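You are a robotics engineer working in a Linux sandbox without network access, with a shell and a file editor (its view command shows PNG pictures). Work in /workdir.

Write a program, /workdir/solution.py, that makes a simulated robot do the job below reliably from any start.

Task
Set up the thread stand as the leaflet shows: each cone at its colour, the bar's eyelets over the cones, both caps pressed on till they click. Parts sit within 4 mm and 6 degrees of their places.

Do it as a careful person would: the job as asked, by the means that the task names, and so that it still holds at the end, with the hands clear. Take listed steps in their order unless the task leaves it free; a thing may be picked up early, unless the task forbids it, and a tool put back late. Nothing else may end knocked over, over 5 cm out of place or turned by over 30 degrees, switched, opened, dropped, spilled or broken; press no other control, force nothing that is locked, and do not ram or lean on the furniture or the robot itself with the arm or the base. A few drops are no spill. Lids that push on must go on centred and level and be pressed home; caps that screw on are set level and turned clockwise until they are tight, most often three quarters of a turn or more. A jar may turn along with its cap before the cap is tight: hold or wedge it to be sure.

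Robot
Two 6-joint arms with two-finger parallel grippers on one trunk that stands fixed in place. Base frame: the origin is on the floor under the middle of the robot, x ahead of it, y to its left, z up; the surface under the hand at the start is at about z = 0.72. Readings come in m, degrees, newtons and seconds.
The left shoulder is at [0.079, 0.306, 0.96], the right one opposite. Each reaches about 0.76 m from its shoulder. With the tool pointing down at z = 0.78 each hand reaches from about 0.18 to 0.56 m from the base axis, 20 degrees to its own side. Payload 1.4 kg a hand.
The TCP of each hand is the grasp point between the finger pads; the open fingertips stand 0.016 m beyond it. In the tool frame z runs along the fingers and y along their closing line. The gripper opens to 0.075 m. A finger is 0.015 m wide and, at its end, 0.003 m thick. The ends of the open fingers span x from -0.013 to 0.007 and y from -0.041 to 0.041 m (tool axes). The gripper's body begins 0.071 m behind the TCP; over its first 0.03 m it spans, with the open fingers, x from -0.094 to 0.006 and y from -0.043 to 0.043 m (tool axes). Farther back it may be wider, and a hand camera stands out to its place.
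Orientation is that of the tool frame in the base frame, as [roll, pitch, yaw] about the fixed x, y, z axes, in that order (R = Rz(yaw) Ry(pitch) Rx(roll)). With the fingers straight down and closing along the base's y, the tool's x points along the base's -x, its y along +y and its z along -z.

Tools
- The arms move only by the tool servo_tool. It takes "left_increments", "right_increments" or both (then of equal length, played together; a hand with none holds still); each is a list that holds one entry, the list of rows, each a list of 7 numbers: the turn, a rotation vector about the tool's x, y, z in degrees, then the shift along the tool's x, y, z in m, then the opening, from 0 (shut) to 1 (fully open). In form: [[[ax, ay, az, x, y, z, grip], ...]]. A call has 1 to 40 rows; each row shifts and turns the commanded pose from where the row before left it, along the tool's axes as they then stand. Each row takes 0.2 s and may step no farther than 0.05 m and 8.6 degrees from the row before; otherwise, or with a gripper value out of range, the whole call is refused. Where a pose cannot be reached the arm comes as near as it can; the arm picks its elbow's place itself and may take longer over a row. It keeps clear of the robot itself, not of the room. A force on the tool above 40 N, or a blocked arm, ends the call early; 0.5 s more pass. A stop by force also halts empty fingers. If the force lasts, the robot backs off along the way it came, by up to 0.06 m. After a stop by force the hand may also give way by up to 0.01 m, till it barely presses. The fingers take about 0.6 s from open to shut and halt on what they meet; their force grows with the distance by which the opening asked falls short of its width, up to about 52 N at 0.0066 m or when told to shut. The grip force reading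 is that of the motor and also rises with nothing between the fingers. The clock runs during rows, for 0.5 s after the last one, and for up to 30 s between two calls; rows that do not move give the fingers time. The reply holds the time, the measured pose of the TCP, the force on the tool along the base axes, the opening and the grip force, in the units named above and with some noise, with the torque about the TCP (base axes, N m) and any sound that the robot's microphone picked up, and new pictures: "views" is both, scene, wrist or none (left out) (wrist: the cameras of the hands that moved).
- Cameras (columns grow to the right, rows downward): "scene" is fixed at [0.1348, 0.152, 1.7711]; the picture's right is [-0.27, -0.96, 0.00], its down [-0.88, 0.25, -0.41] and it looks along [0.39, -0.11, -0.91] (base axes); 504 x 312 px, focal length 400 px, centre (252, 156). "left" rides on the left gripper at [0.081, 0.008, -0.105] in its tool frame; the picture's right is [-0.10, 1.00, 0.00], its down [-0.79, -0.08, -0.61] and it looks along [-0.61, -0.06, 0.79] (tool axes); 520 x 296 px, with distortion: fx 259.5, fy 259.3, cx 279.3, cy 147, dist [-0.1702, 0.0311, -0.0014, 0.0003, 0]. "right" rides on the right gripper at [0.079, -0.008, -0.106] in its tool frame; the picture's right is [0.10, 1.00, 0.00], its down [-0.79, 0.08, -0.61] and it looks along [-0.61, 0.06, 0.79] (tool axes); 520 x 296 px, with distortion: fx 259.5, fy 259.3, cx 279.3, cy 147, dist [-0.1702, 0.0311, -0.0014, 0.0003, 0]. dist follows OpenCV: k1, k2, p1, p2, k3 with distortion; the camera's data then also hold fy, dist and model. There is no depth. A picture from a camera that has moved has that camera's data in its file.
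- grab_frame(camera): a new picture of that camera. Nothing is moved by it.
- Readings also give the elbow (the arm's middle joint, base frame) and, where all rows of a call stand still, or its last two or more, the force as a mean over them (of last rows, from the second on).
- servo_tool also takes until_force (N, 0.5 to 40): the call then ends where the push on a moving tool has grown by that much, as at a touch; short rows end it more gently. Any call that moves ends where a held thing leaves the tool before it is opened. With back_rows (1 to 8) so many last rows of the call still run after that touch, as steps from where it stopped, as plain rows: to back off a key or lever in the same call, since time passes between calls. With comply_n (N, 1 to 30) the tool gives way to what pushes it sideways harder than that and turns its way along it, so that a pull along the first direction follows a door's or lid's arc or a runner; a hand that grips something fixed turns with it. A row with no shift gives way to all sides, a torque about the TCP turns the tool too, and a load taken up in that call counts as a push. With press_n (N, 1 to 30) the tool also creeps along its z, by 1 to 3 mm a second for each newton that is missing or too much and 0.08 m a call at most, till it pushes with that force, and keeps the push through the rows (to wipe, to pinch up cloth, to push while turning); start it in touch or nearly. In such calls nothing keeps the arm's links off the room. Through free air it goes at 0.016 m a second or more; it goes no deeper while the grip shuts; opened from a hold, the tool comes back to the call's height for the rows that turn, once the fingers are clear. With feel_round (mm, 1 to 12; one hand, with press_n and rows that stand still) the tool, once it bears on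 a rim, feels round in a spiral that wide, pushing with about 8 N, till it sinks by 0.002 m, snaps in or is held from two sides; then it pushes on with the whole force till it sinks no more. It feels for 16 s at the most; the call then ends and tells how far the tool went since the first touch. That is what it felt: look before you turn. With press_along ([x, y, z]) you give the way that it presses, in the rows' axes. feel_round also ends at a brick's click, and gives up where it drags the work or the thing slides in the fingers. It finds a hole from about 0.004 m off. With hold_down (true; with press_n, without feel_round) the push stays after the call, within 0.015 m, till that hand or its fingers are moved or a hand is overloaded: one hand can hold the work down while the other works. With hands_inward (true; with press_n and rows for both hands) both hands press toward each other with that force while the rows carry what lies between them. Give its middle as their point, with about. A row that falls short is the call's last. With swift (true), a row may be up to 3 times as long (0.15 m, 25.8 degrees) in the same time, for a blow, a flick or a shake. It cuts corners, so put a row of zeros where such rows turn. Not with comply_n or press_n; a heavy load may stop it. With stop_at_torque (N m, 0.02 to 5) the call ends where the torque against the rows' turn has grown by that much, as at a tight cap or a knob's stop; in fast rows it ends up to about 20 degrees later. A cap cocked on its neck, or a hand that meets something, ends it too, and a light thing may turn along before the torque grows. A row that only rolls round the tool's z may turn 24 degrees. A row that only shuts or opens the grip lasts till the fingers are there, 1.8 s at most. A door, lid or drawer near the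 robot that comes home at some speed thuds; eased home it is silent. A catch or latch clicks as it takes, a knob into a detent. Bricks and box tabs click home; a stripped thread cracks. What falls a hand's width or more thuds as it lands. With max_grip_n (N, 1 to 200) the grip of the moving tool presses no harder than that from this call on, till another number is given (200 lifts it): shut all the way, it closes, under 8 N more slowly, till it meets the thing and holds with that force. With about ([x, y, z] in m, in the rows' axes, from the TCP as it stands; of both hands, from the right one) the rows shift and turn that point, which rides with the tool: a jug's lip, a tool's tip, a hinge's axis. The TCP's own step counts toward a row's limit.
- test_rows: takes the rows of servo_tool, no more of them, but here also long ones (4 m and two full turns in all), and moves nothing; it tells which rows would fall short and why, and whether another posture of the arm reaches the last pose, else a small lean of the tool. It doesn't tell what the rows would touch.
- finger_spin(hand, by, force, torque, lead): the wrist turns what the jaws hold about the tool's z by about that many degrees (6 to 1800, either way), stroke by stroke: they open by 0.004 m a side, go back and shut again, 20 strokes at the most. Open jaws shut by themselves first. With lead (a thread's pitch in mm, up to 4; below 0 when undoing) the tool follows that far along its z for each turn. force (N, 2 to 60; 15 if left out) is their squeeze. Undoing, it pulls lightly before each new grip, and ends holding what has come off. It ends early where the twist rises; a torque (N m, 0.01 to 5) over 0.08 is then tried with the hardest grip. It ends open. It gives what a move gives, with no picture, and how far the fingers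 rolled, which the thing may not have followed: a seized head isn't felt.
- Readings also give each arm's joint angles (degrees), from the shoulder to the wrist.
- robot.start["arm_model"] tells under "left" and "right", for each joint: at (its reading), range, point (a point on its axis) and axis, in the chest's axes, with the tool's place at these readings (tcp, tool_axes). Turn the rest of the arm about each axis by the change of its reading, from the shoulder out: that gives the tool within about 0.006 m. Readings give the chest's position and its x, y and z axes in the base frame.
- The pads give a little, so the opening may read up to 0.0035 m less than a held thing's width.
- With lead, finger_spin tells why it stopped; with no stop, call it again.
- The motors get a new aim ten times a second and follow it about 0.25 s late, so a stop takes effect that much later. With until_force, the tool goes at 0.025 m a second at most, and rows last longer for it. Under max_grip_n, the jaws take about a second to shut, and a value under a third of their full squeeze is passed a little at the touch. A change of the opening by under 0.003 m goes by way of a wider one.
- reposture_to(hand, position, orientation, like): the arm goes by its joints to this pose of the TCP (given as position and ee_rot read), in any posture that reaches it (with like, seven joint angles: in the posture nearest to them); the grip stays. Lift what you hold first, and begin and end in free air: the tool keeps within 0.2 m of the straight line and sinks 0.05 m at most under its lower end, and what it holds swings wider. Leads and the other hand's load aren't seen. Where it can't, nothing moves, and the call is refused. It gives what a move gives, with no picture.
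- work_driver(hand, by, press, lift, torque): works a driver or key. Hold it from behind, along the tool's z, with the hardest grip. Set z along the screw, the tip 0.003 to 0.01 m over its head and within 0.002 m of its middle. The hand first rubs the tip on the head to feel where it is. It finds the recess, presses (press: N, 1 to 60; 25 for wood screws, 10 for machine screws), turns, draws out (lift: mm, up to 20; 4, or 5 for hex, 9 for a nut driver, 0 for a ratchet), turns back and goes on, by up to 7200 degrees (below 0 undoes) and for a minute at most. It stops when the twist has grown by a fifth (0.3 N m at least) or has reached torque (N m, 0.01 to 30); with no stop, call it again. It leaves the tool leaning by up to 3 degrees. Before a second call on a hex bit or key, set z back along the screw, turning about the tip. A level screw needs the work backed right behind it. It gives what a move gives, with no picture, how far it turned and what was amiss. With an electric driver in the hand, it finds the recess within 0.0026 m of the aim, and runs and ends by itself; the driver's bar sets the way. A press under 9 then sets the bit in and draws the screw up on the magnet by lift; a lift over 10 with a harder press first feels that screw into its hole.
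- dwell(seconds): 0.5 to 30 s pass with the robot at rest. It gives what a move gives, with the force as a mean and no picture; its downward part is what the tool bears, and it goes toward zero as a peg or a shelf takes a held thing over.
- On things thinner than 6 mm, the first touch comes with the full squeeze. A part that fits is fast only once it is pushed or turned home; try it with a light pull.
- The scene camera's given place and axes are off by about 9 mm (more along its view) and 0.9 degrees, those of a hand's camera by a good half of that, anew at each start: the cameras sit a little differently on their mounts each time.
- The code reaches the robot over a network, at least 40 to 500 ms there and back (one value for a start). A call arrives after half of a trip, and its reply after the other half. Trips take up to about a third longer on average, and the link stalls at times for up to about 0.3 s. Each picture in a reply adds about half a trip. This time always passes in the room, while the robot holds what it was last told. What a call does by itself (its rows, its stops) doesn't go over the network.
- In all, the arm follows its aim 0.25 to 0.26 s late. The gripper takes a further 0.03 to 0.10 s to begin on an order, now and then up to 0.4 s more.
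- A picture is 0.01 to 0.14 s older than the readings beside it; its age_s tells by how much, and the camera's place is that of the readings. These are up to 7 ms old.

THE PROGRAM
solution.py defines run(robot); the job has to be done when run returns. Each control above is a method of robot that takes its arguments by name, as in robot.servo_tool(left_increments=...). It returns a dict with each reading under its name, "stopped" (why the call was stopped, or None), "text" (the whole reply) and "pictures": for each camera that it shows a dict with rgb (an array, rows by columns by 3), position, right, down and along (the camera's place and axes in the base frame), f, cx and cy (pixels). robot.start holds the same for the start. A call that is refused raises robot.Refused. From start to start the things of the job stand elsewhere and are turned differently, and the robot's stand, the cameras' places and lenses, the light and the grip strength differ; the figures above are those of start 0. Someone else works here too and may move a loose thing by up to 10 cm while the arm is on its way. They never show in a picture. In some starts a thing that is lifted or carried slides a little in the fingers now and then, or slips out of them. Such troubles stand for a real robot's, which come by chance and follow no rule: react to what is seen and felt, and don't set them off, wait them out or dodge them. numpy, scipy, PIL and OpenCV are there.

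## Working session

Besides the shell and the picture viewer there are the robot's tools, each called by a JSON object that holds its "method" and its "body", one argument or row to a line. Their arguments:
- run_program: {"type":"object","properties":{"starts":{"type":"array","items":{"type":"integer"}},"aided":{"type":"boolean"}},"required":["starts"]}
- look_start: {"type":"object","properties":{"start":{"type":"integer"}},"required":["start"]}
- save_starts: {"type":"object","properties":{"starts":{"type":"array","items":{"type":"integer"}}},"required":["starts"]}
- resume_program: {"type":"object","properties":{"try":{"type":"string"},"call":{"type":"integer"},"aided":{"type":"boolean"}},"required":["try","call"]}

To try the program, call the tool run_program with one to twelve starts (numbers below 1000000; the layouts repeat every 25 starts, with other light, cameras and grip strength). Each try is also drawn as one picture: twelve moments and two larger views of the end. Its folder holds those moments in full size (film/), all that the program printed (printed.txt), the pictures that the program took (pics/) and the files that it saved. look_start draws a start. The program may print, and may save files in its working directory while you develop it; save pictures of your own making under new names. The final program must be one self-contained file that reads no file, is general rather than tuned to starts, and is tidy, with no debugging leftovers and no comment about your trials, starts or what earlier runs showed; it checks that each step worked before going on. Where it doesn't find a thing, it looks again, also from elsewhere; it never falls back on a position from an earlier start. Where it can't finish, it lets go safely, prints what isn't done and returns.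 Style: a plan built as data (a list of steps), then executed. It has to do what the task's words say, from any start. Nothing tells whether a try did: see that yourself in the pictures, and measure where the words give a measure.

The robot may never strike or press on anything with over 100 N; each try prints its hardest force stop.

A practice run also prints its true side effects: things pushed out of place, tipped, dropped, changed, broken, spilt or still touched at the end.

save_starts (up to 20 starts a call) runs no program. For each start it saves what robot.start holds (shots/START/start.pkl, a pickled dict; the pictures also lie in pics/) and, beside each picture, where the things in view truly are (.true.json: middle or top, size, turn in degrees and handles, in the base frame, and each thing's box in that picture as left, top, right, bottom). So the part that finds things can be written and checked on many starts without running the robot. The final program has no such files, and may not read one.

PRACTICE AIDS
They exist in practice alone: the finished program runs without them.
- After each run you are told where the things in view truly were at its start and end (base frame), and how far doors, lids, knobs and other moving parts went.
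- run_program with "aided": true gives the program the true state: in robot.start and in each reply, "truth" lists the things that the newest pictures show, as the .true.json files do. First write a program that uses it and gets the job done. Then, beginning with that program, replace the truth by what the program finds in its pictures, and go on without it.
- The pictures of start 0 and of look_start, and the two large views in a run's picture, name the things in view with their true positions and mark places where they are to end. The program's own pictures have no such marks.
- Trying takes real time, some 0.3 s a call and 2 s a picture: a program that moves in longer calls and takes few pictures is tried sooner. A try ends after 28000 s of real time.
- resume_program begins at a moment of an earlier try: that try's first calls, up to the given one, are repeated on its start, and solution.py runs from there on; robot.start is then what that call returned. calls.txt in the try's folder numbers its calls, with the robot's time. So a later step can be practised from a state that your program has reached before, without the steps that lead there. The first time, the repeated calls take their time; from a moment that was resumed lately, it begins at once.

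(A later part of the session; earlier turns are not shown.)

```bash
cd /workdir && cat src/e_scene.py
```

```text
# ---------------------------------------------------------------- the scene, kept up by looking

WANTED = {'pad': 4, 'holder': 4, **dict.fromkeys(CONES, 1), 'rack': 1, 'mast': 2, 'bar': 1, 'cap': 2}
FIXTURES = ('leaflet', 'walls', 'trunk')
MODEL_DOUBT = spread(0.2, 0.08)


def on_table(shape, pose, mm, askew=0.0):
    """The doubt about a thing that rests within so many mm of a pose, and so many degrees off the level."""
    carry = adjoint(inverse(pose) @ shift(apply(pose, shape.middle)))
    return carry @ spread(np.array([mm, mm, 0.15 + askew / 2]),
                          np.array([0.1 + askew, 0.1 + askew, mm * MM / DEG / max(shape.size, 0.03)])) @ carry.T


class Scene:
    def __init__(self, start):
        self.belief = Belief()
        self.arms = [Arm(side, start, self.belief) for side in ('right', 'left')]
        self.base = self.leaflet = None
        self.things = []
        self.threads = np.zeros((len(SPINDLES), len(THREADS)))
        self.leaflet_votes = -100 * np.abs(place_of(LEAFLET_PLACES)[:, Y])
        self.astray = set()  # kinds of which one may lie anywhere and anyhow
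        self.leads = {}  # for a kind that has gone missing, where it was last
        self.nooks = {}  # for a kind, the parents and poses into which one may have dropped
        self.letdowns = []  # poses of a hand at which something went wrong
        for arm in self.arms:
            self.find_fingers(arm, Picture(start['pictures'][arm.side]))

    def add(self, kind, parent, local, doubt):
        self.things.append(self.belief.add(Thing(kind, parent, local), doubt))
        return self.things[-1]

    def remove(self, thing):
        for child in [other for other in self.things if other.parent is thing]:
            self.remove(child)
        self.things.remove(thing)
        self.belief.remove(thing)

    def lose(self, thing):
        """Takes out a thing that isn't where it was believed to be."""
        if thing in self.things:
            if thing.sightings > 1:
                self.astray.add(thing.kind)
            self.leads[thing.kind] = thing.middle
            self.remove(thing)

    def loose(self, kind=None):
        return [thing for thing in self.things if thing.kind in ((kind,) if kind else WANTED)
                and thing.seat is None and not isinstance(thing.parent, Arm)]

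    def count(self, kind):
        doubted = [thing for thing in self.loose(kind) if thing.misses]
        return sum(thing.kind == kind for thing in self.things) - len(doubted)

    def lacking(self):
        return [kind for kind, count in WANTED.items() if self.count(kind) < count]

    def other(self, arm):
        return self.arms[arm is self.arms[0]]

    # -------- known things

    def take(self, origin, member, fit, gate=25):
        """Feeds a fit to the filter unless it is too far from what is expected."""
        soften = np.linalg.inv(np.eye(6) + fit.weight @ MODEL_DOUBT)
        if self.belief.surprise(origin, member, fit.pose, soften @ fit.weight) > gate:
            return False
        self.belief.absorb(origin, member, fit.pose, soften @ fit.weight, soften @ fit.pull)
        return True

    def find_fingers(self, arm, picture):
        """The fingers' outline tells where the camera sits on the hand."""
        doubt = self.belief.doubt_between(arm.camera, arm)
        fit = picture.search(fingers_shape(arm.opening), inverse(arm.camera.local), doubt, draws=4000, tries=6)
        arm.knows_camera = fit.score > 0.7 and self.take(arm.camera, arm, fit)

    def blockers(self, camera, shape=None, pose=None, without=None):
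        """What may hide a shape at this pose in the camera's frame."""
        back, other = inverse(camera.pose), self.other(camera.parent)
        found = [(thing.shape, back @ thing.pose, 1.5 * MM) for thing in self.things if thing is not without]
        found.append((hand_shape(round(other.opening, 3)), back @ other.pose, 2 * MM))
        if shape is None:
            return found
        middle = apply(pose, shape.middle)

        def in_line(blocker, at, _):
            centre = apply(at, blocker.middle)
            share = np.clip(centre @ middle / (middle @ middle), 0, 1)
            return norm(centre - share * middle) < blocker.size + shape.size

        return [blocker for blocker in found if in_line(*blocker)]

    def in_sight(self, arm, eye, points):
        """Which of the points the arm's camera would see from there."""
        back = shift(-eye) @ arm.camera.pose
        return Picture.unblocked(points - eye, [(shape, back @ pose, 0) for shape, pose, _ in self.blockers(arm.camera)])

    def track(self, picture, camera, thing, shifts):
        """Fits one known thing, which may have shifted by any of these doubts.

        True if it is there, False if it isn't, None if the picture can't tell.
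        """
        shape, pose = thing.shape, inverse(camera.pose) @ thing.pose
        middle = apply(pose, shape.middle)
        if middle[2] + shape.size < 0.02 or norm(middle) > 0.62:
            return None
        blockers = self.blockers(camera, shape, pose, thing)
        points, _, normals = picture.outline(shape, pose, blockers)
        if len(points) < 14:
            return None
        slopes, share = picture.slopes(pose, points, normals), len(points) / len(shape.edges(place_of(inverse(pose)))[0])

        def match(doubt):
            blur = np.sqrt(((slopes @ doubt) * slopes).sum(1).mean())
            if blur < 1.6:
                return picture.fit(shape, pose, doubt, blockers, slack=2.5 * blur), blur
            draws = int(min(40000, 300 + 40 * blur ** 2))
            return picture.search(shape, pose, doubt, blockers, draws=draws, tries=3 if blur < 8 else 10), blur

        doubt, shifted = self.belief.doubt_between(camera, thing), None
        fit, blur = match(doubt)
        if blur > 2.5 and share < 0.3:
            return None
        for more in shifts:
            if fit.score < 0.85:
                rival, rival_blur = match(doubt + more)
                self.note(thing, rival, rival_blur, -1)
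                if rival.score > max(fit.score + 0.08, 0.66) and merit(rival) > merit(fit) + 2:
                    fit, blur, shifted = rival, rival_blur, more
        self.note(thing, fit, blur, share)
        if fit.score > (0.55 if blur < 2.5 else 0.62) and fit.count >= 12:
            if shifted is None and self.take(camera, thing, fit):
                return True
            if shifts:
                self.belief.loosen(thing, shifts[0] if shifted is None else shifted)
                if self.take(camera, thing, fit):
                    return True
        return False if share > 0.55 or (shifts and len(points) > 30) else None

    def note(self, *args):
        pass

    def see(self, arm, data, hunt=(), focus=None, shifts=()):
        """Takes in one picture, and looks for things that lack or are of the kinds to hunt. Returns track's verdicts."""
        picture, camera = Picture(data), arm.camera
        if not arm.knows_camera:
            self.find_fingers(arm, picture)
        picture.mask_gripper(inverse(camera.local), arm.opening)
        if self.base is None and not self.find_base(picture, camera):
            return {}
        known = [thing for thing in self.things if thing.kind not in FIXTURES]
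        known.sort(key=lambda thing: (thing is not self.base, bool(thing.misses), thing is focus, thing.parent is None))
        verdicts = {thing: self.track(picture, camera, thing, shifts if thing is focus else ()) for thing in known}
        seen = [thing for thing in known if verdicts[thing]]
        for thing, verdict in verdicts.items():
            if verdict:
                thing.sightings, thing.misses = thing.sightings + 1, 0
                self.belief.loosen(thing, spread(np.array([0.05, 0.05, 0.0]), 0) * (thing is not self.base))
            elif verdict is False and seen and thing not in [other.parent for other in seen]:
                thing.misses += 1
        for thing in self.loose():
            if thing.misses > min(1, thing.sightings - 1):
                self.lose(thing)
        camera.sightings += len(seen)
        if camera.sightings and self.find_tint(picture, camera, self.base.pose):
            if verdicts[self.base]:
                self.read_labels(picture, camera)
                self.place_leaflet(picture, camera)
            for kind in WANTED:
                if kind in self.lacking() or (kind in hunt and kind not in (*OBLONG, 'mast')):
                    verdicts.update(dict.fromkeys(self.find(picture, camera, kind), True))
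        return verdicts

    # -------- new things

    def find_tint(self, picture, camera, base):
        """The table's colour in this picture, against which other colours are told."""
        grid = np.mgrid[-0.17:0.27:0.015, -0.47:0.38:0.015, 0:1].reshape(3, -1).T
        grid = grid[(grid[:, 0] < -0.06) | (np.abs(grid[:, 1]) > 0.23)]
        rows, columns, ok = picture.cells(picture.pixels(apply(inverse(camera.pose) @ base, grid)))
        features = picture.features()[rows[ok], columns[ok]]
        features = features[features[:, 2] > np.percentile(features[:, 2], 70) - 0.12] if len(features) else features
        if len(features) >= 20:
            picture.tint = np.median(features, 0)
        return picture.tint is not None

    def find_base(self, picture, camera):
        guess = shift((0.5, 0.02, TABLE))
        if not self.find_tint(picture, camera, guess):
            return False
        base = self.add('base', None, guess, spread(np.array([55, 55, 0.05]), np.array([0.02, 0.02, 3])))
        expected, doubt = inverse(camera.pose) @ guess, self.belief.doubt_between(camera, base)
        steps = np.random.default_rng(1).multivariate_normal(np.zeros(6), doubt, 60000, method='eigh')
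        poses = expected @ from_twist(steps)
        colour, share = picture.colour_scores(base.shape, poses)
        poses = poses[np.argsort(-colour * (share > 0.4))[:1500]]
        order = np.argsort(-picture.edge_scores(base.shape, poses[0], poses, 9))
        fit = max((picture.search(base.shape, expected, doubt, start=pose, within=doubt / 80, tries=2)
                   for pose in poses[order[:8]]), key=merit)
        if fit.score < 0.66 or fit.count < 150 or not self.take(camera, base, fit):
            self.remove(base)
            return False
        self.base = base
        self.leaflet = self.add('leaflet', base, LEAFLET_PLACES[len(LEAFLET_PLACES) // 2], spread(0, 0))
        self.add('walls', base, np.eye(4), spread(0, 0))
        self.add('trunk', None, np.eye(4), spread(0, 0))
        return True

    def read_labels(self, picture, camera):
        """Gathers votes on which colour each spindle's label has."""
        points = apply(inverse(camera.pose) @ self.base.pose, self.base.shape.probes[1][1])
        rows, columns, ok = picture.cells(picture.pixels(points))
        ok &= picture.unblocked(points, self.blockers(camera, without=self.base))
        for i, colour in enumerate(THREADS):
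            self.threads[:, i] += (picture.colour_map(colour)[rows, columns] * ok).reshape(len(SPINDLES), -1).sum(1)

    def place_leaflet(self, picture, camera):
        """Gathers votes on where the leaflet's two sides are."""
        back, blockers = inverse(camera.pose), self.blockers(camera, without=self.leaflet)
        poses = back @ self.base.pose @ LEAFLET_PLACES
        self.leaflet_votes += picture.step_scores(self.leaflet.shape, back @ self.leaflet.pose, poses, blockers)
        self.leaflet.local = LEAFLET_PLACES[self.leaflet_votes.argmax()]

    def label_cones(self):
        """The cone that belongs on each spindle."""
        order = max(itertools.permutations(range(len(THREADS))),
                    key=lambda order: self.threads[range(len(order)), order].sum())
        return [CONES[i] for i in order]

    def free_spots(self, step, rim, gap, ignore=()):
        """Places on the table, this far inside its rim and this far from all things."""
        low, high = TABLE_TOP[0] + rim, TABLE_TOP[1] - rim
        spots = apply(self.base.pose, np.mgrid[low[0]:high[0]:step, low[1]:high[1]:step, 0:1].reshape(3, -1).T)
        return spots[self.distance(spots + 5 * MM * UP, ignore, within=2 * gap) > gap]

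    def plate_spots(self, step):
        """Places on the stand's plate where nothing stands."""
        low, high = self.base.shape.boxes[0]
        spots = apply(self.base.pose, np.mgrid[low[0]:high[0]:step, low[1]:high[1]:step, high[2]:1].reshape(3, -1).T)
        return spots[self.distance(spots + 9 * MM * UP) > 6 * MM]

    def guesses(self, picture, camera, kind, stance, spots):
        """Poses in this stance at which the picture shows the kind's colour, their edge scores, and groups of like ones."""
        shape, back, blockers = SHAPES[kind], inverse(camera.pose), self.blockers(camera)
        sectors = np.zeros((1, 1))
        if kind in OBLONG or lies(stance):
            colour, points = shape.probes[0]
            rows, columns, ok = picture.cells(picture.pixels(apply(back, spots + apply(stance, points.mean(0))[2] * UP)))
            spots = spots[picture.colour_map(colour)[rows, columns] * ok > 0.5]
            sectors = np.arange(0, 180 if kind in RACKS[::2] else 360, 4 if shape.size > 0.06 else 10) * DEG
            sectors = sectors.reshape(-1, 5 if shape.size > 0.06 else 3)
        tiles, found = spots[:, :2] // 0.08, [(np.zeros((0, 4, 4)), np.zeros(0), np.zeros(0))]
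        for tile, yaws in itertools.product(np.unique(tiles, axis=0), sectors):
            here = spots[(tiles == tile).all(1)]
            facing = bearing(here[0] - place_of(camera.pose))
            poses = (shift(here)[:, None] @ turn(Z, facing + yaws) @ stance).reshape(-1, 4, 4)
            colour, share = picture.colour_scores(shape, back @ poses)
            poses = poses[(colour > 0.65) & (share > 0.5)]
            if len(poses):
                scores = picture.edge_scores(shape, back @ poses[len(poses) // 2], back @ poses, 5)
                found.append((poses[scores > 0.1], scores[scores > 0.1], np.full((scores > 0.1).sum(), yaws[0])))
        poses, scores, groups = map(np.concatenate, zip(*found))
        best = np.argsort(-scores)[:4000]
        colour, share = picture.colour_scores(shape, back @ poses[best], blockers)
        best = best[(colour > 0.65) & (share > 0.5)]
        return poses[best], scores[best], groups[best] + 100 * lean(stance)

    def find(self, picture, camera, kind):
        """Looks for things of this kind that aren't known yet."""
        nooks = self.nooks.get(kind, []) + [(rack, shift(np.array(seat) * MM)) for rack in self.loose('rack')
                                            for seat in RACK_SEATS if kind == 'mast']
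        found = [self.confirm(picture, camera, kind, parent, [local], [spread(np.array([1, 1, 2]), np.array([1, 1, 0.3]))])
                 for parent, local in nooks if parent in self.things]
        astray = kind in self.astray and kind != 'rack'
        if astray or kind != 'mast':
            found += self.comb(picture, camera, kind, astray)
        return [thing for thing in found if thing]

    def comb(self, picture, camera, kind, astray):
        """Looks over the table; for a thing that is astray also over the plate, and in all its stances."""
        most, single, found = WANTED[kind] + 3, kind in OBLONG, []
        if kind == 'rack':
            kind = RACKS[max(0, WANTED['mast'] - self.count('mast'))]
        shape, spots = SHAPES[kind], self.free_spots(5 * MM, 0, 6 * MM)
        spots = np.r_[spots, self.plate_spots(5 * MM)] if astray else spots
        spots = spots[norm(spots - place_of(camera.pose), axis=1) < 0.58]
        poses, scores, groups = map(np.concatenate, zip(*[self.guesses(picture, camera, kind, stance, spots)
                                                          for stance in STANCES[kind][:None if astray else 1]]))
        middles = apply(poses, shape.middle)
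        for _ in range(most):
            if not len(scores) or scores.max() < 0.12 or (single and found):
                break
            away = norm(middles - middles[scores.argmax()], axis=1)
            near = np.flatnonzero((away < 0.012 + 0.3 * shape.size) & (scores > 0.5 * scores.max()))
            near = near[np.argsort(-scores[near])]
            rivals = poses[near[np.sort(np.unique(groups[near], return_index=True)[1])][:12 if astray else 3]]
            for askew in (0, 8) if astray else (0,):
                thing = self.confirm(picture, camera, kind, None, rivals, [on_table(shape, pose, 6, askew) for pose in rivals])
                if thing:
                    found.append(thing)
                    break
            scores[away < (0.03 if thing else 0.012)] = -1
        return found

    def confirm(self, picture, camera, kind, parent, rivals, doubts):
        """Adds a thing near the best of the rival poses if its outline and its colour are both there."""
        shape, best, best_score = SHAPES[kind], None, 0.68
        view, slopes = self.belief.relative(parent, camera)
        for local, doubt in zip(rivals, doubts):
            expected = inverse(view) @ local
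            blockers, carried = self.blockers(camera, shape, expected), adjoint(inverse(expected)) @ slopes
            fit = picture.search(shape, expected, doubt + carried @ self.belief.doubt @ carried.T, blockers, draws=400)
            colour = picture.colour_scores(shape, fit.pose, blockers)[0]
            whole = len(shape.edges(place_of(inverse(fit.pose)))[0])
            apart = (self.distance(apply(camera.pose @ fit.pose, shape.probes[0][1]), [parent]) > 0).mean()
            self.note(Thing(kind, None, local), fit, -colour, fit.count / whole)
            plain = fit.count > 0.55 * whole and apart == 1 if parent is None else fit.count > 0.3 * whole and apart > 0.6
            score = fit.score - 0.04 * (lean(local) > 45 * DEG)
            if plain and colour > 0.65 and score > best_score:
                best, best_score = (fit, local, doubt), score
        if best is None:
            return None
        thing = self.add(kind, parent, *best[1:])
        if not self.take(camera, thing, best[0]):
            self.remove(thing)
            return None
        thing.sightings = 1
        if kind in RACKS:
            thing.kind = 'rack'
            for seat in RACK_SEATS[:RACKS.index(kind)]:
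                self.add('mast', thing, shift(np.array(seat) * MM), spread(0.7, np.array([1, 1, 0]))).sightings = 1
        return thing

    # -------- room to move

    def distance(self, points, ignore=(), within=0.06):
        """How far each point lies from all things; no more than within is told."""
        flat = points.reshape(-1, 3)
        least = np.full(len(flat), within)
        for thing in self.things:
            if thing not in ignore and not isinstance(thing.parent, Arm):
                local = apply(inverse(thing.pose), flat)
                near = ((local > thing.shape.low - within) & (local < thing.shape.high + within)).all(1)
                if near.any():
                    least[near] = np.minimum(least[near], thing.shape.distance(local[near]))
        return least.reshape(points.shape[:-1])

    def clearance(self, arm, q, opening, ignore=(), load=None, alone=False):
        """The least gap round the arm at these joints, with the load's points in its hand; alone, the other arm rests."""
        frames = arm.true_frames(q)
        balls, radii = arm_balls(frames, opening)
        gaps = np.minimum(self.distance(balls, ignore) - radii, over_table(balls, radii))
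        own, other = arm_balls(frames)[0], arm_balls(self.other(arm).rest if alone else self.other(arm).frames)
        apart = norm(own[:, :, None] - other[0], axis=3) - other[1][:, None] - other[1]
        least = np.minimum(gaps.min(1), apart.min((1, 2)) - 0.035)
        if load is not None:
            points = apply(frames[:, 6], load)
            least = np.minimum(least, np.minimum(self.distance(points, ignore), points[..., 2] - TABLE).min(1))
        return least


def over_table(balls, radii):
    """The balls' gaps to the table; the fingers, whose balls are points, may graze it."""
    height = balls[..., 2] - radii - TABLE
    return np.where(radii > 0, height + 2 * MM, np.where(height > 0, height + 12 * MM, 12 * MM + 12 * height))


def arm_balls(frames, opening=None):
    """Middles and radii of balls that fill the hand and the forearm; a few coarse ones if no opening is told."""
    hand = COARSE_HAND if opening is None else hand_balls(round(opening, 3))
    elbow, wrist = frames[..., 2:3, :3, 3], frames[..., 3:4, :3, 3]
    forearm = wrist + (elbow - wrist) * np.linspace(0, 1, 5)[:, None]
    return np.concatenate([apply(frames[..., 6, :, :], hand[:, :3]), forearm], -2), np.r_[hand[:, 3], [0.04] * 5]
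```

```bash
cd /workdir && cat src/f_move.py src/g_plan.py
```

```text
# ---------------------------------------------------------------- moving

STIFFNESS = np.array([80.0, 80, 80, 10, 10, 10])
WIDEST = 0.075
WEIGHTS = {**dict.fromkeys(CONES, 0.55), 'mast': 0.5, 'bar': 0.5}


class Mishap(Exception):
    """A step didn't go as planned."""


def eased(count):
    return (1 - np.cos(np.arange(1, count + 1) * np.pi / count)) / 2


def blended(a, b, shares):
    """Poses on the straight way from a to b."""
    return a @ from_twist(np.outer(shares, to_twist(inverse(a) @ b)))


def torques_for(q, point, force):
    """The joint torques for an upward force at a point of the tool frame."""
    frames = forward(q)
    push = force * frames[6, 2, :3]
    return jacobian(frames).T @ np.r_[push, np.cross(point, push)]


def sag(arm, q):
    """How far the weight of the held part bends the joints."""
    if arm.held is None:
        return 0
    return torques_for(q, apply(arm.held.local, arm.held.shape.middle), WEIGHTS.get(arm.held.kind, 0)) / STIFFNESS


class Mover:
    """Moves the arms by their joints, leading each joint by what its friction holds back."""

    def __init__(self, robot, scene):
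        self.robot, self.scene = robot, scene
        self.reply = robot.start
        self.unseen = None
        self.clicked = False

    def call(self, control, **arguments):
        self.unseen = None
        try:
            self.reply = control(**arguments)
        except self.robot.Refused as refusal:
            raise Mishap(str(refusal)) from refusal
        self.clicked |= any(sound in str(self.reply.get('heard')) for sound in ('snap', 'click'))
        return self.reply['stopped'] or ('a place is out of reach' if 'out of reach' in self.reply['text'] else None)

    def play(self, arm, commands, snap=False, **options):
        """Sends the joints through these commands, with a picture at the end if asked."""
        path = [arm.command]
        for command in commands:
            step = to_twist(inverse(forward(path[-1])[6]) @ forward(command)[6])
            count = int(max(norm(step[:3]) / 0.045, norm(step[3:]) / (7.5 * DEG))) + 1
            path += list(np.linspace(path[-1], command, count + 1)[1:])
        poses = forward(np.array(path))[:, 6]
        steps = [to_twist(step) for step in inverse(poses[:-1]) @ poses[1:]]
        rows = [[*map(float, step[3:] / DEG), *map(float, step[:3]), float(arm.grip)] for step in steps]
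        for first in range(0, len(rows), 40):
            options[arm.side + '_increments'] = [rows[first:first + 40]]
            options['views'] = 'wrist' if snap and first + 40 >= len(rows) else 'none'
            sent, stopped = path[first + 1:first + 41], self.call(self.robot.servo_tool, **options)
            arm.follow(self.reply, [] if stopped else sent)
            if stopped:
                arm.command, arm.adrift = arm.q.copy(), True
                raise Mishap(stopped)
            arm.command = sent[-1]
        self.unseen = arm if snap else None

    def anchor(self, arm):
        """Makes the pose that the arm has its commanded one, which isn't told at the start or after a stop."""
        if arm.adrift:
            self.play(arm, [arm.command])
            position, orientation, like = (self.reply[f'{arm.side}_{name}'] for name in ('position', 'ee_rot', 'joint angles'))
            with contextlib.suppress(Mishap):
                self.call(self.robot.reposture_to, hand=arm.side, position=position, orientation=orientation, like=like)
                arm.command, arm.adrift = arm.q.copy(), False
                arm.follow(self.reply)

    def look(self, arm, **interests):
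        """Takes in the picture that the last move ended with, or else a new one."""
        if self.unseen is not arm:
            self.play(arm, [arm.command], snap=True)
        self.unseen = None
        return self.scene.see(arm, self.reply['pictures'][arm.side], **interests)

    def set_grip(self, arm, opening, **options):
        arm.grip = float(np.clip(opening / WIDEST, 0, 1))
        self.play(arm, [arm.command] * 2, **options)

    def trace(self, arm, path, free, snap):
        """Follows a path of joint readings that begins where the arm is; in free air it learns the joints' lag."""
        lead, slack, last, commands = np.clip(arm.command - arm.q - sag(arm, arm.q), *(1.5 * arm.lead)), arm.slack, arm.q, []
        for q in path:
            lead = np.where(q > last, np.minimum(lead + 30 * (q - last), np.maximum(lead, arm.lead[1])),
                            np.maximum(lead + 30 * (q - last), np.minimum(lead, arm.lead[0])))
            slack, last = np.clip(slack + (q - last) / (0.04 * DEG), -1, 1), q
            commands.append(q + lead + sag(arm, q) + (slack - arm.slack) * PLAY)
        last_stretch = path[-1] - np.array([arm.q] + list(path))[-12:]
        self.play(arm, commands + commands[-1:], snap)
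        if free and not arm.adrift:
            for side, way in enumerate((-1, 1)):
                steady = (np.diff(way * last_stretch, axis=0) < 1e-6).all(0) & (way * last_stretch[0] > 2 * DEG)
                arm.lead[side] += 0.15 * steady * np.clip(arm.command - arm.q - sag(arm, arm.q) - arm.lead[side], -DEG, DEG)

    def glide(self, arm, *goals, pace=6 * MM, free=False, snap=False):
        """Takes the fingers along straight lines through the goals."""
        poses, here = [], arm.pose
        for goal in goals:
            step = to_twist(inverse(here) @ goal)
            count = int(max(norm(step[:3]) / pace, norm(step[3:]) / (pace * 4))) + 3
            poses, here = poses + list(blended(here, goal, eased(count))), goal
        path, room = arm.joints_for(np.array(poses), arm.slack)
        if room.min() < -9 * DEG:
            raise Mishap('a place is out of reach')
        self.trace(arm, path, free, snap)

    def bear(self, arm, point, force, rows=5):
        """Presses straight down at a point with so many newtons; 0 takes the push off again."""
        torques = torques_for(arm.q, apply(inverse(arm.pose), point), -1)
        command = arm.q + force * torques / STIFFNESS + FRICTION * np.tanh(20 * torques) * (force > 0)
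        self.play(arm, list(np.linspace(arm.command, command, rows + 1)[1:]) + [command])

    def route(self, arm, goal, opening, ignore=()):
        """Joint readings to pass through on a way to the goal that keeps clear of everything."""
        load = None if arm.held is None else apply(arm.held.local, arm.held.shape.hull)
        ends = np.array([arm.q, goal])
        poses = arm.true_frames(ends)[:, 6]
        end_gaps = self.scene.clearance(arm, ends, opening, ignore, load)
        vias = []
        for end, pose in zip(ends, poses):
            inward = (place_of(arm.root) - place_of(pose)) * (1, 1, 0)
            moves = [up * UP + back * inward / norm(inward)
                     for up in (0, 0.03, 0.06, 0.1, 0.15) for back in (0, 0.05, 0.1, 0.17)]
            q, room = arm.joints_for(shift(moves[1:]) @ pose)
            vias.append([tuple(end)] + [tuple(via) for via in q[room > 0]])

        @functools.cache
        def tip(q):
            return place_of(arm.true_frames(np.array(q))[6])

        @functools.cache
        def spare(a, b):
            q = np.linspace(a, b, int(max(norm(tip(a) - tip(b)) / 0.012, np.abs(np.subtract(a, b)).max() / 0.08)) + 2)
            away = norm(place_of(arm.true_frames(q)[:, 6:]) - place_of(poses), axis=2)
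            need = np.minimum((end_gaps - MM + 0.25 * away).min(1), 0.016)
            return (self.scene.clearance(arm, q, opening, ignore, load) - need).min()

        ways = [(tuple(arm.q), a, b, tuple(goal)) for a in vias[0] for b in vias[1]]
        ways.sort(key=lambda way: sum(norm(tip(a) - tip(b)) + 0.02 for a, b in zip(way, way[1:]) if a != b))
        for allowance in (0, 5 * MM, 10 * MM):
            for way in ways:
                if all(spare(way[i], way[i + 1]) > -allowance for i in (0, 2, 1)):
                    return [np.array(b) for a, b in zip(way, way[1:]) if a != b]
        raise Mishap('there is no free way')

    def travel(self, arm, goal, opening=None, ignore=(), snap=True):
        """Goes to a pose round whatever is in the way."""
        self.anchor(arm)
        q, room = arm.joints_for(goal, arm.slack)
        if room < -6 * DEG:
            raise Mishap('a place is out of reach')
        if self.scene.base is None:
            way = [q]
        else:
            way = self.route(arm, q, max(arm.opening, opening or 0), ignore)
        if opening is not None:
            arm.grip = opening / WIDEST
        path = [arm.q]
        for via in way:
            step = to_twist(inverse(forward(path[-1])[6]) @ forward(via)[6])
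            count = int(max(norm(step[:3]) / 0.028, norm(step[3:]) / (4.7 * DEG))) + 3
            path += list(path[-1] + np.outer(eased(count), via - path[-1])) + [via]
        self.trace(arm, path[1:] or path, True, snap)



# ---------------------------------------------------------------- choosing how to hold a part

# In mm: the point of the part that is gripped, where that lies in the tool frame, the width there, and how much
# lower and higher the fingers may stand. A round part has no azimuth. A less sure grip has a cost.
Grip = namedtuple('Grip', 'point tool width leeway azimuth force cost')
# A move takes a thing, whose frame is turned to the pose pick, either to its seat or to a spot on the table.
Move = namedtuple('Move', 'cost thing arm grip hold pick spot')

FINGERTIP = (1, 0, 11)
GRIPS = {
    'pad': [Grip((0, 0, 7.8), FINGERTIP, 51, (3, 0.9), None, 30, 0)],
    'holder': [Grip((0, 0, 17), (0, 0, 9), 27, (3.5, 2.5), None, 30, 0)],
    **{cone: [Grip((0, 0, 60), (-3, 0, 2), 40, (4, 4), None, 35, 0)] for cone in CONES},
    'mast': [Grip((0, 0, 148), (-2, 0, 4), 13.5, (4, 4), None, 200, 0),
             Grip((0, 0, 128), (-2, 0, 4), 13.5, (4, 4), None, 200, 0.05),
             Grip((0, 0, 145), FINGERTIP, 13.5, (3, 1.5), None, 200, 0.4)],
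    'bar': [Grip((0, 0, 8.5), FINGERTIP, 22, (3, 1.5), azimuth, 200, 0) for azimuth in (90, -90)]
    + [Grip((-31, y, 7.6), FINGERTIP, 3, (3, 1), 0, 200, 0.5) for y in (-37.5, 37.5)],
    'cap': [Grip((0, 0, 10), FINGERTIP, 19, (1.5, 1.5), None, 200, 0),
            Grip((0, 0, 7), FINGERTIP, 19, (1.5, 1.5), None, 200, 0.3)],
}
TILTS = np.arange(-175, 181, 5) * DEG
SPINS = np.add.outer((0, 180), (0, 8, -8, 16, -16, 28, -28, 42, -42, 60, -60, 80, -80)).ravel() * DEG
BACK_OFF = 0.05
FAIR_COST, RELAY_COST = 1.0, 0.4


def hold_for(grip, tilt):
    """The tool's pose in the part's frame."""
    return shift(np.array(grip.point) * MM) @ pointing((grip.azimuth or 0) * DEG, tilt) @ shift(-np.array(grip.tool) * MM)


def backed_off(tool, distance=BACK_OFF):
    """The pose from which the fingers come in."""
    way = UP - tool[..., :3, 2]
    return shift(distance * way / (norm(way, axis=-1, keepdims=True) + 1e-9)) @ tool


def gape(grip):
    """How wide the fingers open to take a part."""
    return min(WIDEST, (grip.width + 20) * MM)


@functools.cache
def hold_costs(kind, grip):
    """The cost of the grip at each tilt; endless where the part would meet the hand."""
    balls = hand_balls(round(gape(grip), 3))
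    gaps = [(SHAPES[kind].distance(apply(hold, balls[:, :3])) - balls[:, 3]).min() for hold in hold_for(grip, TILTS)]
    costs = grip.cost + 0.3 * np.minimum(np.abs(TILTS - (50 if kind == 'mast' else 25) * DEG), 2)
    return np.where(np.array(gaps) > MM, costs, np.inf)


def rate_holds(scene, arm, grip, holds, poses, rise, ignore, opening, wanted=True):
    """For each pose of a part and each wanted hold: what it costs to have the hand there, and the part's best turn."""
    poses = poses[:, None]
    if grip.azimuth is None:
        ahead = np.where(lies(poses)[..., None], -UP, (place_of(poses) - place_of(arm.root)) * (1, 1, 0))
        poses = poses @ turn(Z, bearing(np.einsum('...ji,...j->...i', poses[..., :3, :3], ahead)) + SPINS)
    tools, balls = poses[:, :, None] @ holds, hand_balls(round(opening, 3))
    able = (tools[..., 2, 2] < 0.1) & (np.abs(tools[..., 2, 1]) < 0.3) & wanted
    heights = tools[able][:, 2, :3] @ balls[:, :3].T + tools[able][:, 2, 3:]
    able[able] = over_table(heights[..., None] * UP, balls[:, 3]).min(1) > 0
    tools = tools[able]
    q, room = arm.joints_for(np.stack([tools, raised(tools, rise / 2), raised(tools, rise), backed_off(tools)], 1))
    room, gap = room.min(1), np.zeros(len(tools))
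    if (room > 0).any():
        gap[room > 0] = scene.clearance(arm, q[room > 0].reshape(-1, 6), opening, ignore, alone=True).reshape(-1, 4).min(1)
    across = np.maximum(-np.sign(arm.root[1, 3]) * q[:, 0, 0] - 35 * DEG, 0)
    cost = (np.maximum(1 - gap / 0.012, 0) + 0.4 * np.maximum(1 - room / (15 * DEG), 0) + 5 * across ** 2
            + 0.25 * norm(q[:, 0, 4:], axis=1) * (grip.azimuth is None) + 3 * np.abs(tools[:, 2, 1]) + (gap < 1.5 * MM))
    for letdown in scene.letdowns:
        cost += 0.7 * np.exp(-(((tools - letdown)[:, :3] / (0.5, 0.5, 0.5, 0.03)) ** 2).sum((1, 2)))
    costs = np.full(able.shape, np.inf)
    costs[able] = np.where(gap > 0.2 * MM, cost, np.inf)
    return costs.min(1), poses[np.arange(len(poses))[:, None], costs.argmin(1)]


def rate_seat(scene, arm, grip, holds, seat, entry, ignore=(), wanted=True):
    costs, poses = rate_holds(scene, arm, grip, holds, raised(seat, 8 * MM)[None], entry + 7 * MM, ignore,
                              (grip.width + 10) * MM, wanted)
    return costs[0], raised(poses[0], -8 * MM)


def lift_height(scene, thing):
    """How far a part has to rise to be clear of the table and of what it stands on or in."""
    points = apply(thing.pose, thing.shape.hull)
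    for height in (0, 0.03, 0.05):
        lifted = points + height * UP
        if lifted[:, 2].min() > TABLE + 0.02 and scene.distance(lifted, [thing]).min() > 0.012:
            return height
    return 0.08


def resting_places(scene, kind, ignore):
    """Some roomy places on the table where a part of this kind can be put down, in each of its stances."""
    shape, chosen, dice = SHAPES[kind], [], np.random.default_rng(2)
    spots = shift(scene.free_spots(0.03, 0.035, 0.02 + min(shape.size, 0.026), ignore))
    for stance in STANCES[kind]:
        if lean(stance) > 120 * DEG or (kind == 'mast' and not lies(stance)):
            continue
        yaws = np.arange(0, 360, 30 if kind in OBLONG or lies(stance) else 360) * DEG
        poses = (spots[:, None] @ turn(Z, yaws) @ stance).reshape(-1, 4, 4)
        hulls = apply(poses, shape.hull[::3])
        inside = apply(inverse(scene.base.pose), hulls)[..., :2]
        rim = np.minimum(inside - TABLE_TOP[0], TABLE_TOP[1] - inside).min((1, 2))
        room = np.minimum(scene.distance(hulls, ignore).min(1), rim + (0.03 if kind in OBLONG else 0))
        reach = np.min([norm((place_of(poses) - place_of(arm.root))[:, :2], axis=1) for arm in scene.arms], 0)
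        order = np.argsort(-room + 0.2 * np.abs(reach - 0.38) + dice.uniform(0, 0.03, len(room)))
        chosen += list(poses[order[room[order] > 0.018][:16 if len(yaws) == 1 else 48]])
    return np.reshape(chosen, (-1, 4, 4))


def best_move(scene, things, seat, entry, relayed):
    """The first move of the cheapest way that brings one of the things to the seat; if relayed, also by way of the table."""
    kind, gone = things[0].kind, things if len(things) == 1 else []
    spots = resting_places(scene, kind, gone) if relayed else np.zeros((0, 4, 4))
    ways = [(arm, grip, hold_for(grip, TILTS)) for arm in scene.arms for grip in GRIPS[kind]]
    holding = np.array([hold_costs(kind, grip) for _, grip, _ in ways])
    seatable = np.isfinite(holding) & [apply(holds, FINGER * MM)[..., 2].min(1) > -0.5 * MM for _, _, holds in ways]
    to_seat = holding + [rate_seat(scene, *way, seat, entry, gone, wanted)[0] for way, wanted in zip(ways, seatable)]
    at_spots, turned = map(np.array, zip(*[rate_holds(scene, *way, spots, 0.03, gone, gape(way[1]), np.isfinite(costs))
                                           for way, costs in zip(ways, holding)]))
    onward = to_seat
    for _ in range(2):
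        from_spots = (at_spots + onward[:, None]).min((0, 2)) + RELAY_COST
        by_spots = holding[:, None] + at_spots + from_spots[:, None]
        onward = np.minimum(to_seat, by_spots.min(1, initial=np.inf))
    best = Move(np.inf, *[None] * 6)
    for thing, (i, (arm, grip, holds)) in itertools.product(things, enumerate(ways)):
        costs, picks = rate_holds(scene, arm, grip, holds, thing.pose[None], lift_height(scene, thing), [thing], gape(grip),
                                  np.isfinite(onward[i]))
        costs = costs[0] + onward[i] + 0.5 * (thing.sightings < 2) + thing.misses + 0.5 * thing.tries
        k = costs.argmin()
        if costs[k] < best.cost:
            spot = turned[i, by_spots[i, :, k].argmin(), k] if onward[i, k] < to_seat[i, k] else None
            best = Move(costs[k], thing, arm, grip, holds[k], picks[0, k], spot)
    return best


def viewpoint(scene, arm, points, worth):
    """The pose from which the arm's camera sees the points best; worth rates a view's azimuth, dip and distance."""
    target = points.mean(0)
    swerve, dip, distance = (a.ravel() for a in np.meshgrid(
        np.arange(-90, 91, 10) * DEG, np.arange(15, 86, 10) * DEG, (0.18, 0.22, 0.27, 0.33, 0.4, 0.48)))
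    azimuth = bearing(target - place_of(arm.root)) + swerve
    eyes = target - distance[:, None] * pointing(azimuth, np.pi / 2 - dip)[:, :3, 2]
    tools = shift(eyes) @ pointing(azimuth, 70 * DEG - dip) @ shift(-place_of(arm.camera.local))
    q, room = arm.joints_for(tools)
    values = worth(azimuth, dip, distance) * (1 - 0.1 * np.abs(swerve)) * (room > 6 * DEG)
    best, best_value = None, 0
    for i in np.argsort(-values):
        if values[i] <= best_value:
            break
        if scene.clearance(arm, q[i:i + 1], WIDEST)[0] > 0.017:
            value = values[i] * scene.in_sight(arm, eyes[i], points).mean()
            if value > best_value:
                best, best_value = tools[i], value
    return best
```

```bash
cd /workdir && sed -n 1,270p src/h_job.py
```

```text
# ---------------------------------------------------------------- the job

# A step brings a part to its seat. Heights in mm, over what carries the part: of the seat, and of the tip or rim
# that the part has to pass. It is aimed to within so many mm.
Step = namedtuple('Step', 'part index height tip within')

PLAN = [
    [Step('pad', i, PLATE, SPINDLE_TOP, 1.8) for i in range(4)],
    [Step('holder', i, PLATE + PAD, SPINDLE_TOP, 1.5) for i in range(4)],
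    [Step('cone', i, PLATE + PAD, SPINDLE_TOP, 3.0) for i in (3, 2, 1, 0)],
    [Step('mast', i, PLATE, SOCKET_TOP, 1.0) for i in (0, 1)],
    [Step('bar', 0, SHOULDER, MAST_TOP, 1.8)],
    [Step('cap', i, SHOULDER + BAR, MAST_TOP, 1.4) for i in (0, 1)],
]

# Where the hands go to look round: x, y, z, azimuth and tilt.
VIEWS = {
    'right': [(0.36, -0.13, 0.97, 30, 0), (0.40, -0.04, 0.93, 25, 5), (0.46, -0.30, 0.92, 0, 10),
              (0.33, -0.33, 0.94, -25, 0), (0.33, -0.29, 0.97, 0, -5)],
    'left': [(0.36, 0.15, 0.99, -25, 0), (0.42, 0.15, 0.98, 25, 25), (0.42, 0.30, 0.99, 5, 20),
             (0.30, 0.33, 0.98, 20, 5), (0.31, 0.29, 1.02, 0, 0)],
}
MORE_VIEWS = {
    'right': [(0.52, -0.36, 0.90, -12, 25), (0.52, -0.28, 0.90, 8, 25), (0.40, -0.37, 0.90, 12, 0),
              (0.27, -0.2, 0.92, 0, -10), (0.30, -0.02, 0.95, 15, -10)],
    'left': [(0.48, 0.33, 0.98, -10, 20), (0.27, 0.2, 0.98, 0, -10), (0.38, 0.36, 0.98, -20, 0)],
}
HOVER = 5 * MM
PRESSES = (8, 12, 16, 20, 25)
ASIDES = [np.zeros(3)] * 3 + [(1 + 0.25 * i) * MM * turn(Z, 2.4 * i)[:3, X] for i in range(7)]
SLIDES = ((2.5, 4), (7, 12), (16, 30))
MOST_MOVES = 24


class Stuck(Exception):
    """The job can't be finished."""


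def view_pose(view):
    return shift(view[:3]) @ pointing(view[3] * DEG, view[4] * DEG)


def entry(step):
    return (step.tip - step.height) * MM


def play_in_hand(grip, mm, degrees):
    """A doubt about a part's pose, given along and about the grip's own level axes."""
    carry = adjoint(shift(np.array(grip.point) * MM) @ turn(Z, (grip.azimuth or 0) * DEG))
    return carry @ spread(mm, degrees * np.array([1, 1, grip.azimuth is not None])) @ carry.T


def gripping(arm, grip):
    return max(grip.width - 7, 0.15 * grip.width) < arm.opening / MM < grip.width + 5


class Job:
    def __init__(self, robot):
        self.scene = Scene(robot.start)
        self.mover = Mover(robot, self.scene)
        self.seated = {}
        self.sought = set()
        self.origin = None
        self.trim = np.zeros(3)

    def say(self, *words):
        pass

    def checkpoint(self):
        pass

    # -------- looking round

    def park(self, arm):
        if norm(place_of(arm.pose) - place_of(arm.rest[6])) > 0.08:
            self.mover.travel(arm, arm.rest[6], snap=False)

    def tour(self, views, enough=lambda: False, hunt=()):
        for arm in self.scene.arms:
            for view in views[arm.side]:
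                if enough():
                    return
                with contextlib.suppress(Mishap):
                    self.park(self.scene.other(arm))
                    self.mover.travel(arm, view_pose(view), WIDEST)
                    self.mover.look(arm, hunt=hunt)
                    self.say('view', view, self.scene.lacking())

    def survey(self):
        self.tour(VIEWS, hunt=WANTED)
        self.tour(MORE_VIEWS, lambda: not self.scene.lacking(), WANTED)
        if self.scene.base is None:
            raise Stuck('the stand is not in sight')

    def look_at(self, points, side, distance, **interests):
        """Looks at the points from about so far, and from about so many degrees aside of the nearer arm."""
        for arm in sorted(self.scene.arms, key=lambda arm: norm(place_of(arm.root) - points.mean(0))):
            facing = bearing(points.mean(0) - place_of(arm.root)) + side * DEG
            with contextlib.suppress(Mishap):
                self.park(self.scene.other(arm))
                pose = viewpoint(self.scene, arm, points, lambda azimuth, dip, away:
                                 np.cos(dip - 55 * DEG) * (1.5 + np.cos(azimuth - facing)) / (abs(away - distance) + 0.25))
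                if pose is not None:
                    self.mover.travel(arm, pose, WIDEST)
                    self.say('look at', points.mean(0), arm.side, side, place_of(arm.camera.pose))
                    return self.mover.look(arm, **interests)
        return {}

    def seek(self, kind):
        """Looks for a missing part: round the place where it was last, then everywhere."""
        scene, lead = self.scene, self.scene.leads.pop(kind, None)

        def found():
            for thing in scene.loose(kind):
                if thing.sightings < 2 and kind in scene.astray:
                    self.study(thing)
            return kind not in scene.lacking()

        self.say('seek', kind, lead)
        for side, distance in ((0, 0.3), (60, 0.25), (-60, 0.25)) if lead is not None else ():
            if not found():
                self.look_at(circle((*lead[:2], TABLE + 0.02), 0.05), side, distance)
        for views in (VIEWS, MORE_VIEWS):
            self.tour(views, found)
        self.say('found', found(), [(t.middle, lean(t.pose) / DEG, t.sightings) for t in scene.loose(kind)])
        scene.leads.pop(kind, None)

    def study(self, thing):
        """Finds a part anew from close by, which tells better how it lies, and looks from another side too."""
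        points = apply(thing.pose, thing.shape.probes[0][1])
        self.scene.remove(thing)
        for side in (-30, 40):
            self.look_at(points, side, 0.15 + thing.shape.size)
        for other in self.scene.loose(thing.kind):
            other.sightings += norm(other.middle - thing.middle) < 0.03

    # -------- seats

    def kind_for(self, step):
        return self.scene.label_cones()[step.index] if step.part == 'cone' else step.part

    def carrier(self, step):
        """The thing that the part rides on, and the part's pose on it."""
        masts = [self.seated.get(('mast', i)) for i in range(2)]
        if step.part == 'cap':
            return masts[step.index], shift(step.height * MM * UP)
        if step.part == 'bar':
            a, b = (apply(inverse(self.scene.base.pose) @ mast.pose, step.tip * MM * UP) for mast in masts)
            return self.scene.base, shift((a + b) / 2 - entry(step) * UP) @ turn(Z, bearing(a - b) - np.pi / 2)
        x, y = (SOCKET_X, SOCKETS[step.index]) if step.part == 'mast' else (0, SPINDLES[step.index])
        return self.scene.base, shift(np.array([x, y, step.height]) * MM)

    def seat(self, step):
        carrier, local = self.carrier(step)
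        return carrier.pose @ local

    def offsets(self, step, thing):
        """Where the part's openings are, from the tips that they have to meet."""
        holes = np.array([(0, y, 0) for y in (SOCKETS if step.part == 'bar' else (0,))]) * MM
        return apply(thing.pose, holes) - apply(self.seat(step), holes + entry(step) * UP)

    def sits(self, step, thing):
        off = self.offsets(step, thing) + entry(step) * UP
        return norm(off, axis=1).max() < 3.5 * MM and lean(thing.pose) < 5 * DEG

    def tool_for(self, arm, step, offset):
        """The tool's pose that holds the part upright, at this offset from the tips."""
        seat, thing = self.seat(step), arm.held
        goal = shift(apply(seat, entry(step) * UP) + offset)
        return goal @ turn(Z, heading(seat if step.part == 'bar' else thing.pose)) @ inverse(thing.local)

    # -------- taking and leaving

    def sight(self, arm, thing):
        """Looks at a part that is about to be taken; it may have been moved meanwhile."""
        shifts = [on_table(thing.shape, thing.pose, mm) for mm in (4, 12)]
        verdict = self.mover.look(arm, focus=thing, shifts=shifts).get(thing)
        if verdict is False:
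            self.scene.lose(thing)
            self.mover.look(arm)
        if thing not in self.scene.things:
            raise Mishap(f'the {thing.kind} is not where it was')

    def reach_for(self, move):
        """Brings the open fingers round the part."""
        arm, thing, grip = move.arm, move.thing, move.grip
        self.park(self.scene.other(arm))
        over = backed_off(thing.pose @ move.hold)
        top = apply(thing.pose, thing.shape.hull)[:, 2].max()
        higher = raised(over, np.clip(top + 0.035 - place_of(over)[2], 0, 0.03))
        self.mover.travel(arm, higher if arm.joints_for(higher)[1] > 0 and thing.kind != 'mast' else over, gape(grip))
        self.sight(arm, thing)
        trim = np.zeros(3)
        for attempt in range(6):
            goal = shift(trim) @ thing.pose @ move.hold
            way = [backed_off(goal, 0.015), goal] if attempt else [goal]
            q, room = arm.joints_for(blended(arm.pose, thing.pose @ move.hold, np.linspace(0.2, 1, 5)))
            if room.min() < -6 * DEG or self.scene.clearance(arm, q, gape(grip), [thing]).min() < -4 * MM:
                raise Mishap(f'the way to the {thing.kind} is not free')
            self.mover.glide(arm, *way, free=thing.kind != 'pad', snap=True)
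            self.sight(arm, thing)
            off = place_of(arm.pose) - place_of(thing.pose @ move.hold)
            self.say('grasp off', off / MM, 'strain %.1f' % (norm(arm.strain) / DEG))
            if norm(off[:2]) < (2.8 + 0.3 * attempt) * MM and -grip.leeway[0] < off[2] / MM < grip.leeway[1] + 0.2 * attempt:
                return
            if norm(arm.strain) > 1.5 * DEG:
                break
            trim = np.clip(trim - 0.6 * off, -8 * MM, 8 * MM)
        if norm(off) > 6 * MM:
            raise Mishap(f'the fingers did not get round the {thing.kind}')

    def pick(self, move):
        arm, thing, grip, belief = move.arm, move.thing, move.grip, self.scene.belief
        belief.spin(thing, heading(inverse(thing.pose) @ move.pick))
        thing.tries += 1
        self.scene.letdowns.append(thing.pose @ move.hold)
        self.reach_for(move)
        self.mover.set_grip(arm, 0, max_grip_n=grip.force)
        self.say('opening', arm.opening / MM)
        if not gripping(arm, grip):
            belief.loosen(thing, on_table(thing.shape, thing.pose, 4))
            raise Mishap(f'the fingers missed the {thing.kind}')
        self.origin = thing.pose
        self.centre(arm, thing, grip)
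        belief.attach(thing, arm)
        belief.loosen(thing, play_in_hand(grip, 0.3, 0.6))
        arm.held, arm.hold = thing, grip

    def centre(self, arm, thing, grip):
        """The closing fingers have drawn the part to their middle."""
        belief = self.scene.belief
        point = np.array(grip.point) * MM
        turns = np.array([2, 0.3, 2]) if lies(thing.pose) or grip.azimuth is not None else np.array([1, 0.3, 2])
        belief.loosen(thing, play_in_hand(grip, np.array([0.6, 3, 0.1]), turns))
        local = inverse(arm.pose) @ thing.pose
        across = local[1, :3]
        slope = np.r_[across, np.cross(point, across)]
        belief.absorb(arm, thing, shift((0, -apply(local, point)[1], 0)) @ local, np.outer(slope, slope) / (0.5 * MM) ** 2)

    def lift(self, arm):
        height = lift_height(self.scene, arm.held)
        if height:
            self.mover.glide(arm, raised(arm.pose, height))
        if not gripping(arm, arm.hold):
            raise Mishap(f'the {arm.held.kind} has slipped')

    def check_hold(self, arm):
        """Looks at the part in the hand, which may have slid or dropped out."""
        thing = arm.held
        slight, *slides = [play_in_hand(arm.hold, mm * np.array([0.8, 0.1, 1]), degrees * np.array([0.2, 1, 0.2]))
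                           for mm, degrees in ((0.15, 0.2), *SLIDES)]
        self.scene.belief.loosen(thing, slight)
        before = thing.local
        verdict = self.mover.look(arm, focus=thing, shifts=slides).get(thing)
        self.say('held', verdict, to_twist(inverse(before) @ thing.local) * UNITS)
        if verdict is False or not gripping(arm, arm.hold):
            raise Mishap(f'the {thing.kind} has slipped')

    def let_go(self, arm, parent):
        self.scene.belief.attach(arm.held, parent)
        arm.held = None
        self.mover.set_grip(arm, arm.opening + 0.012)
        self.mover.glide(arm, backed_off(arm.pose, 0.035), snap=True)

    def lower(self, arm, goal):
        """Takes the held part down to a pose, or as far as it goes."""
        thing = arm.held
        for _ in range(3):
```

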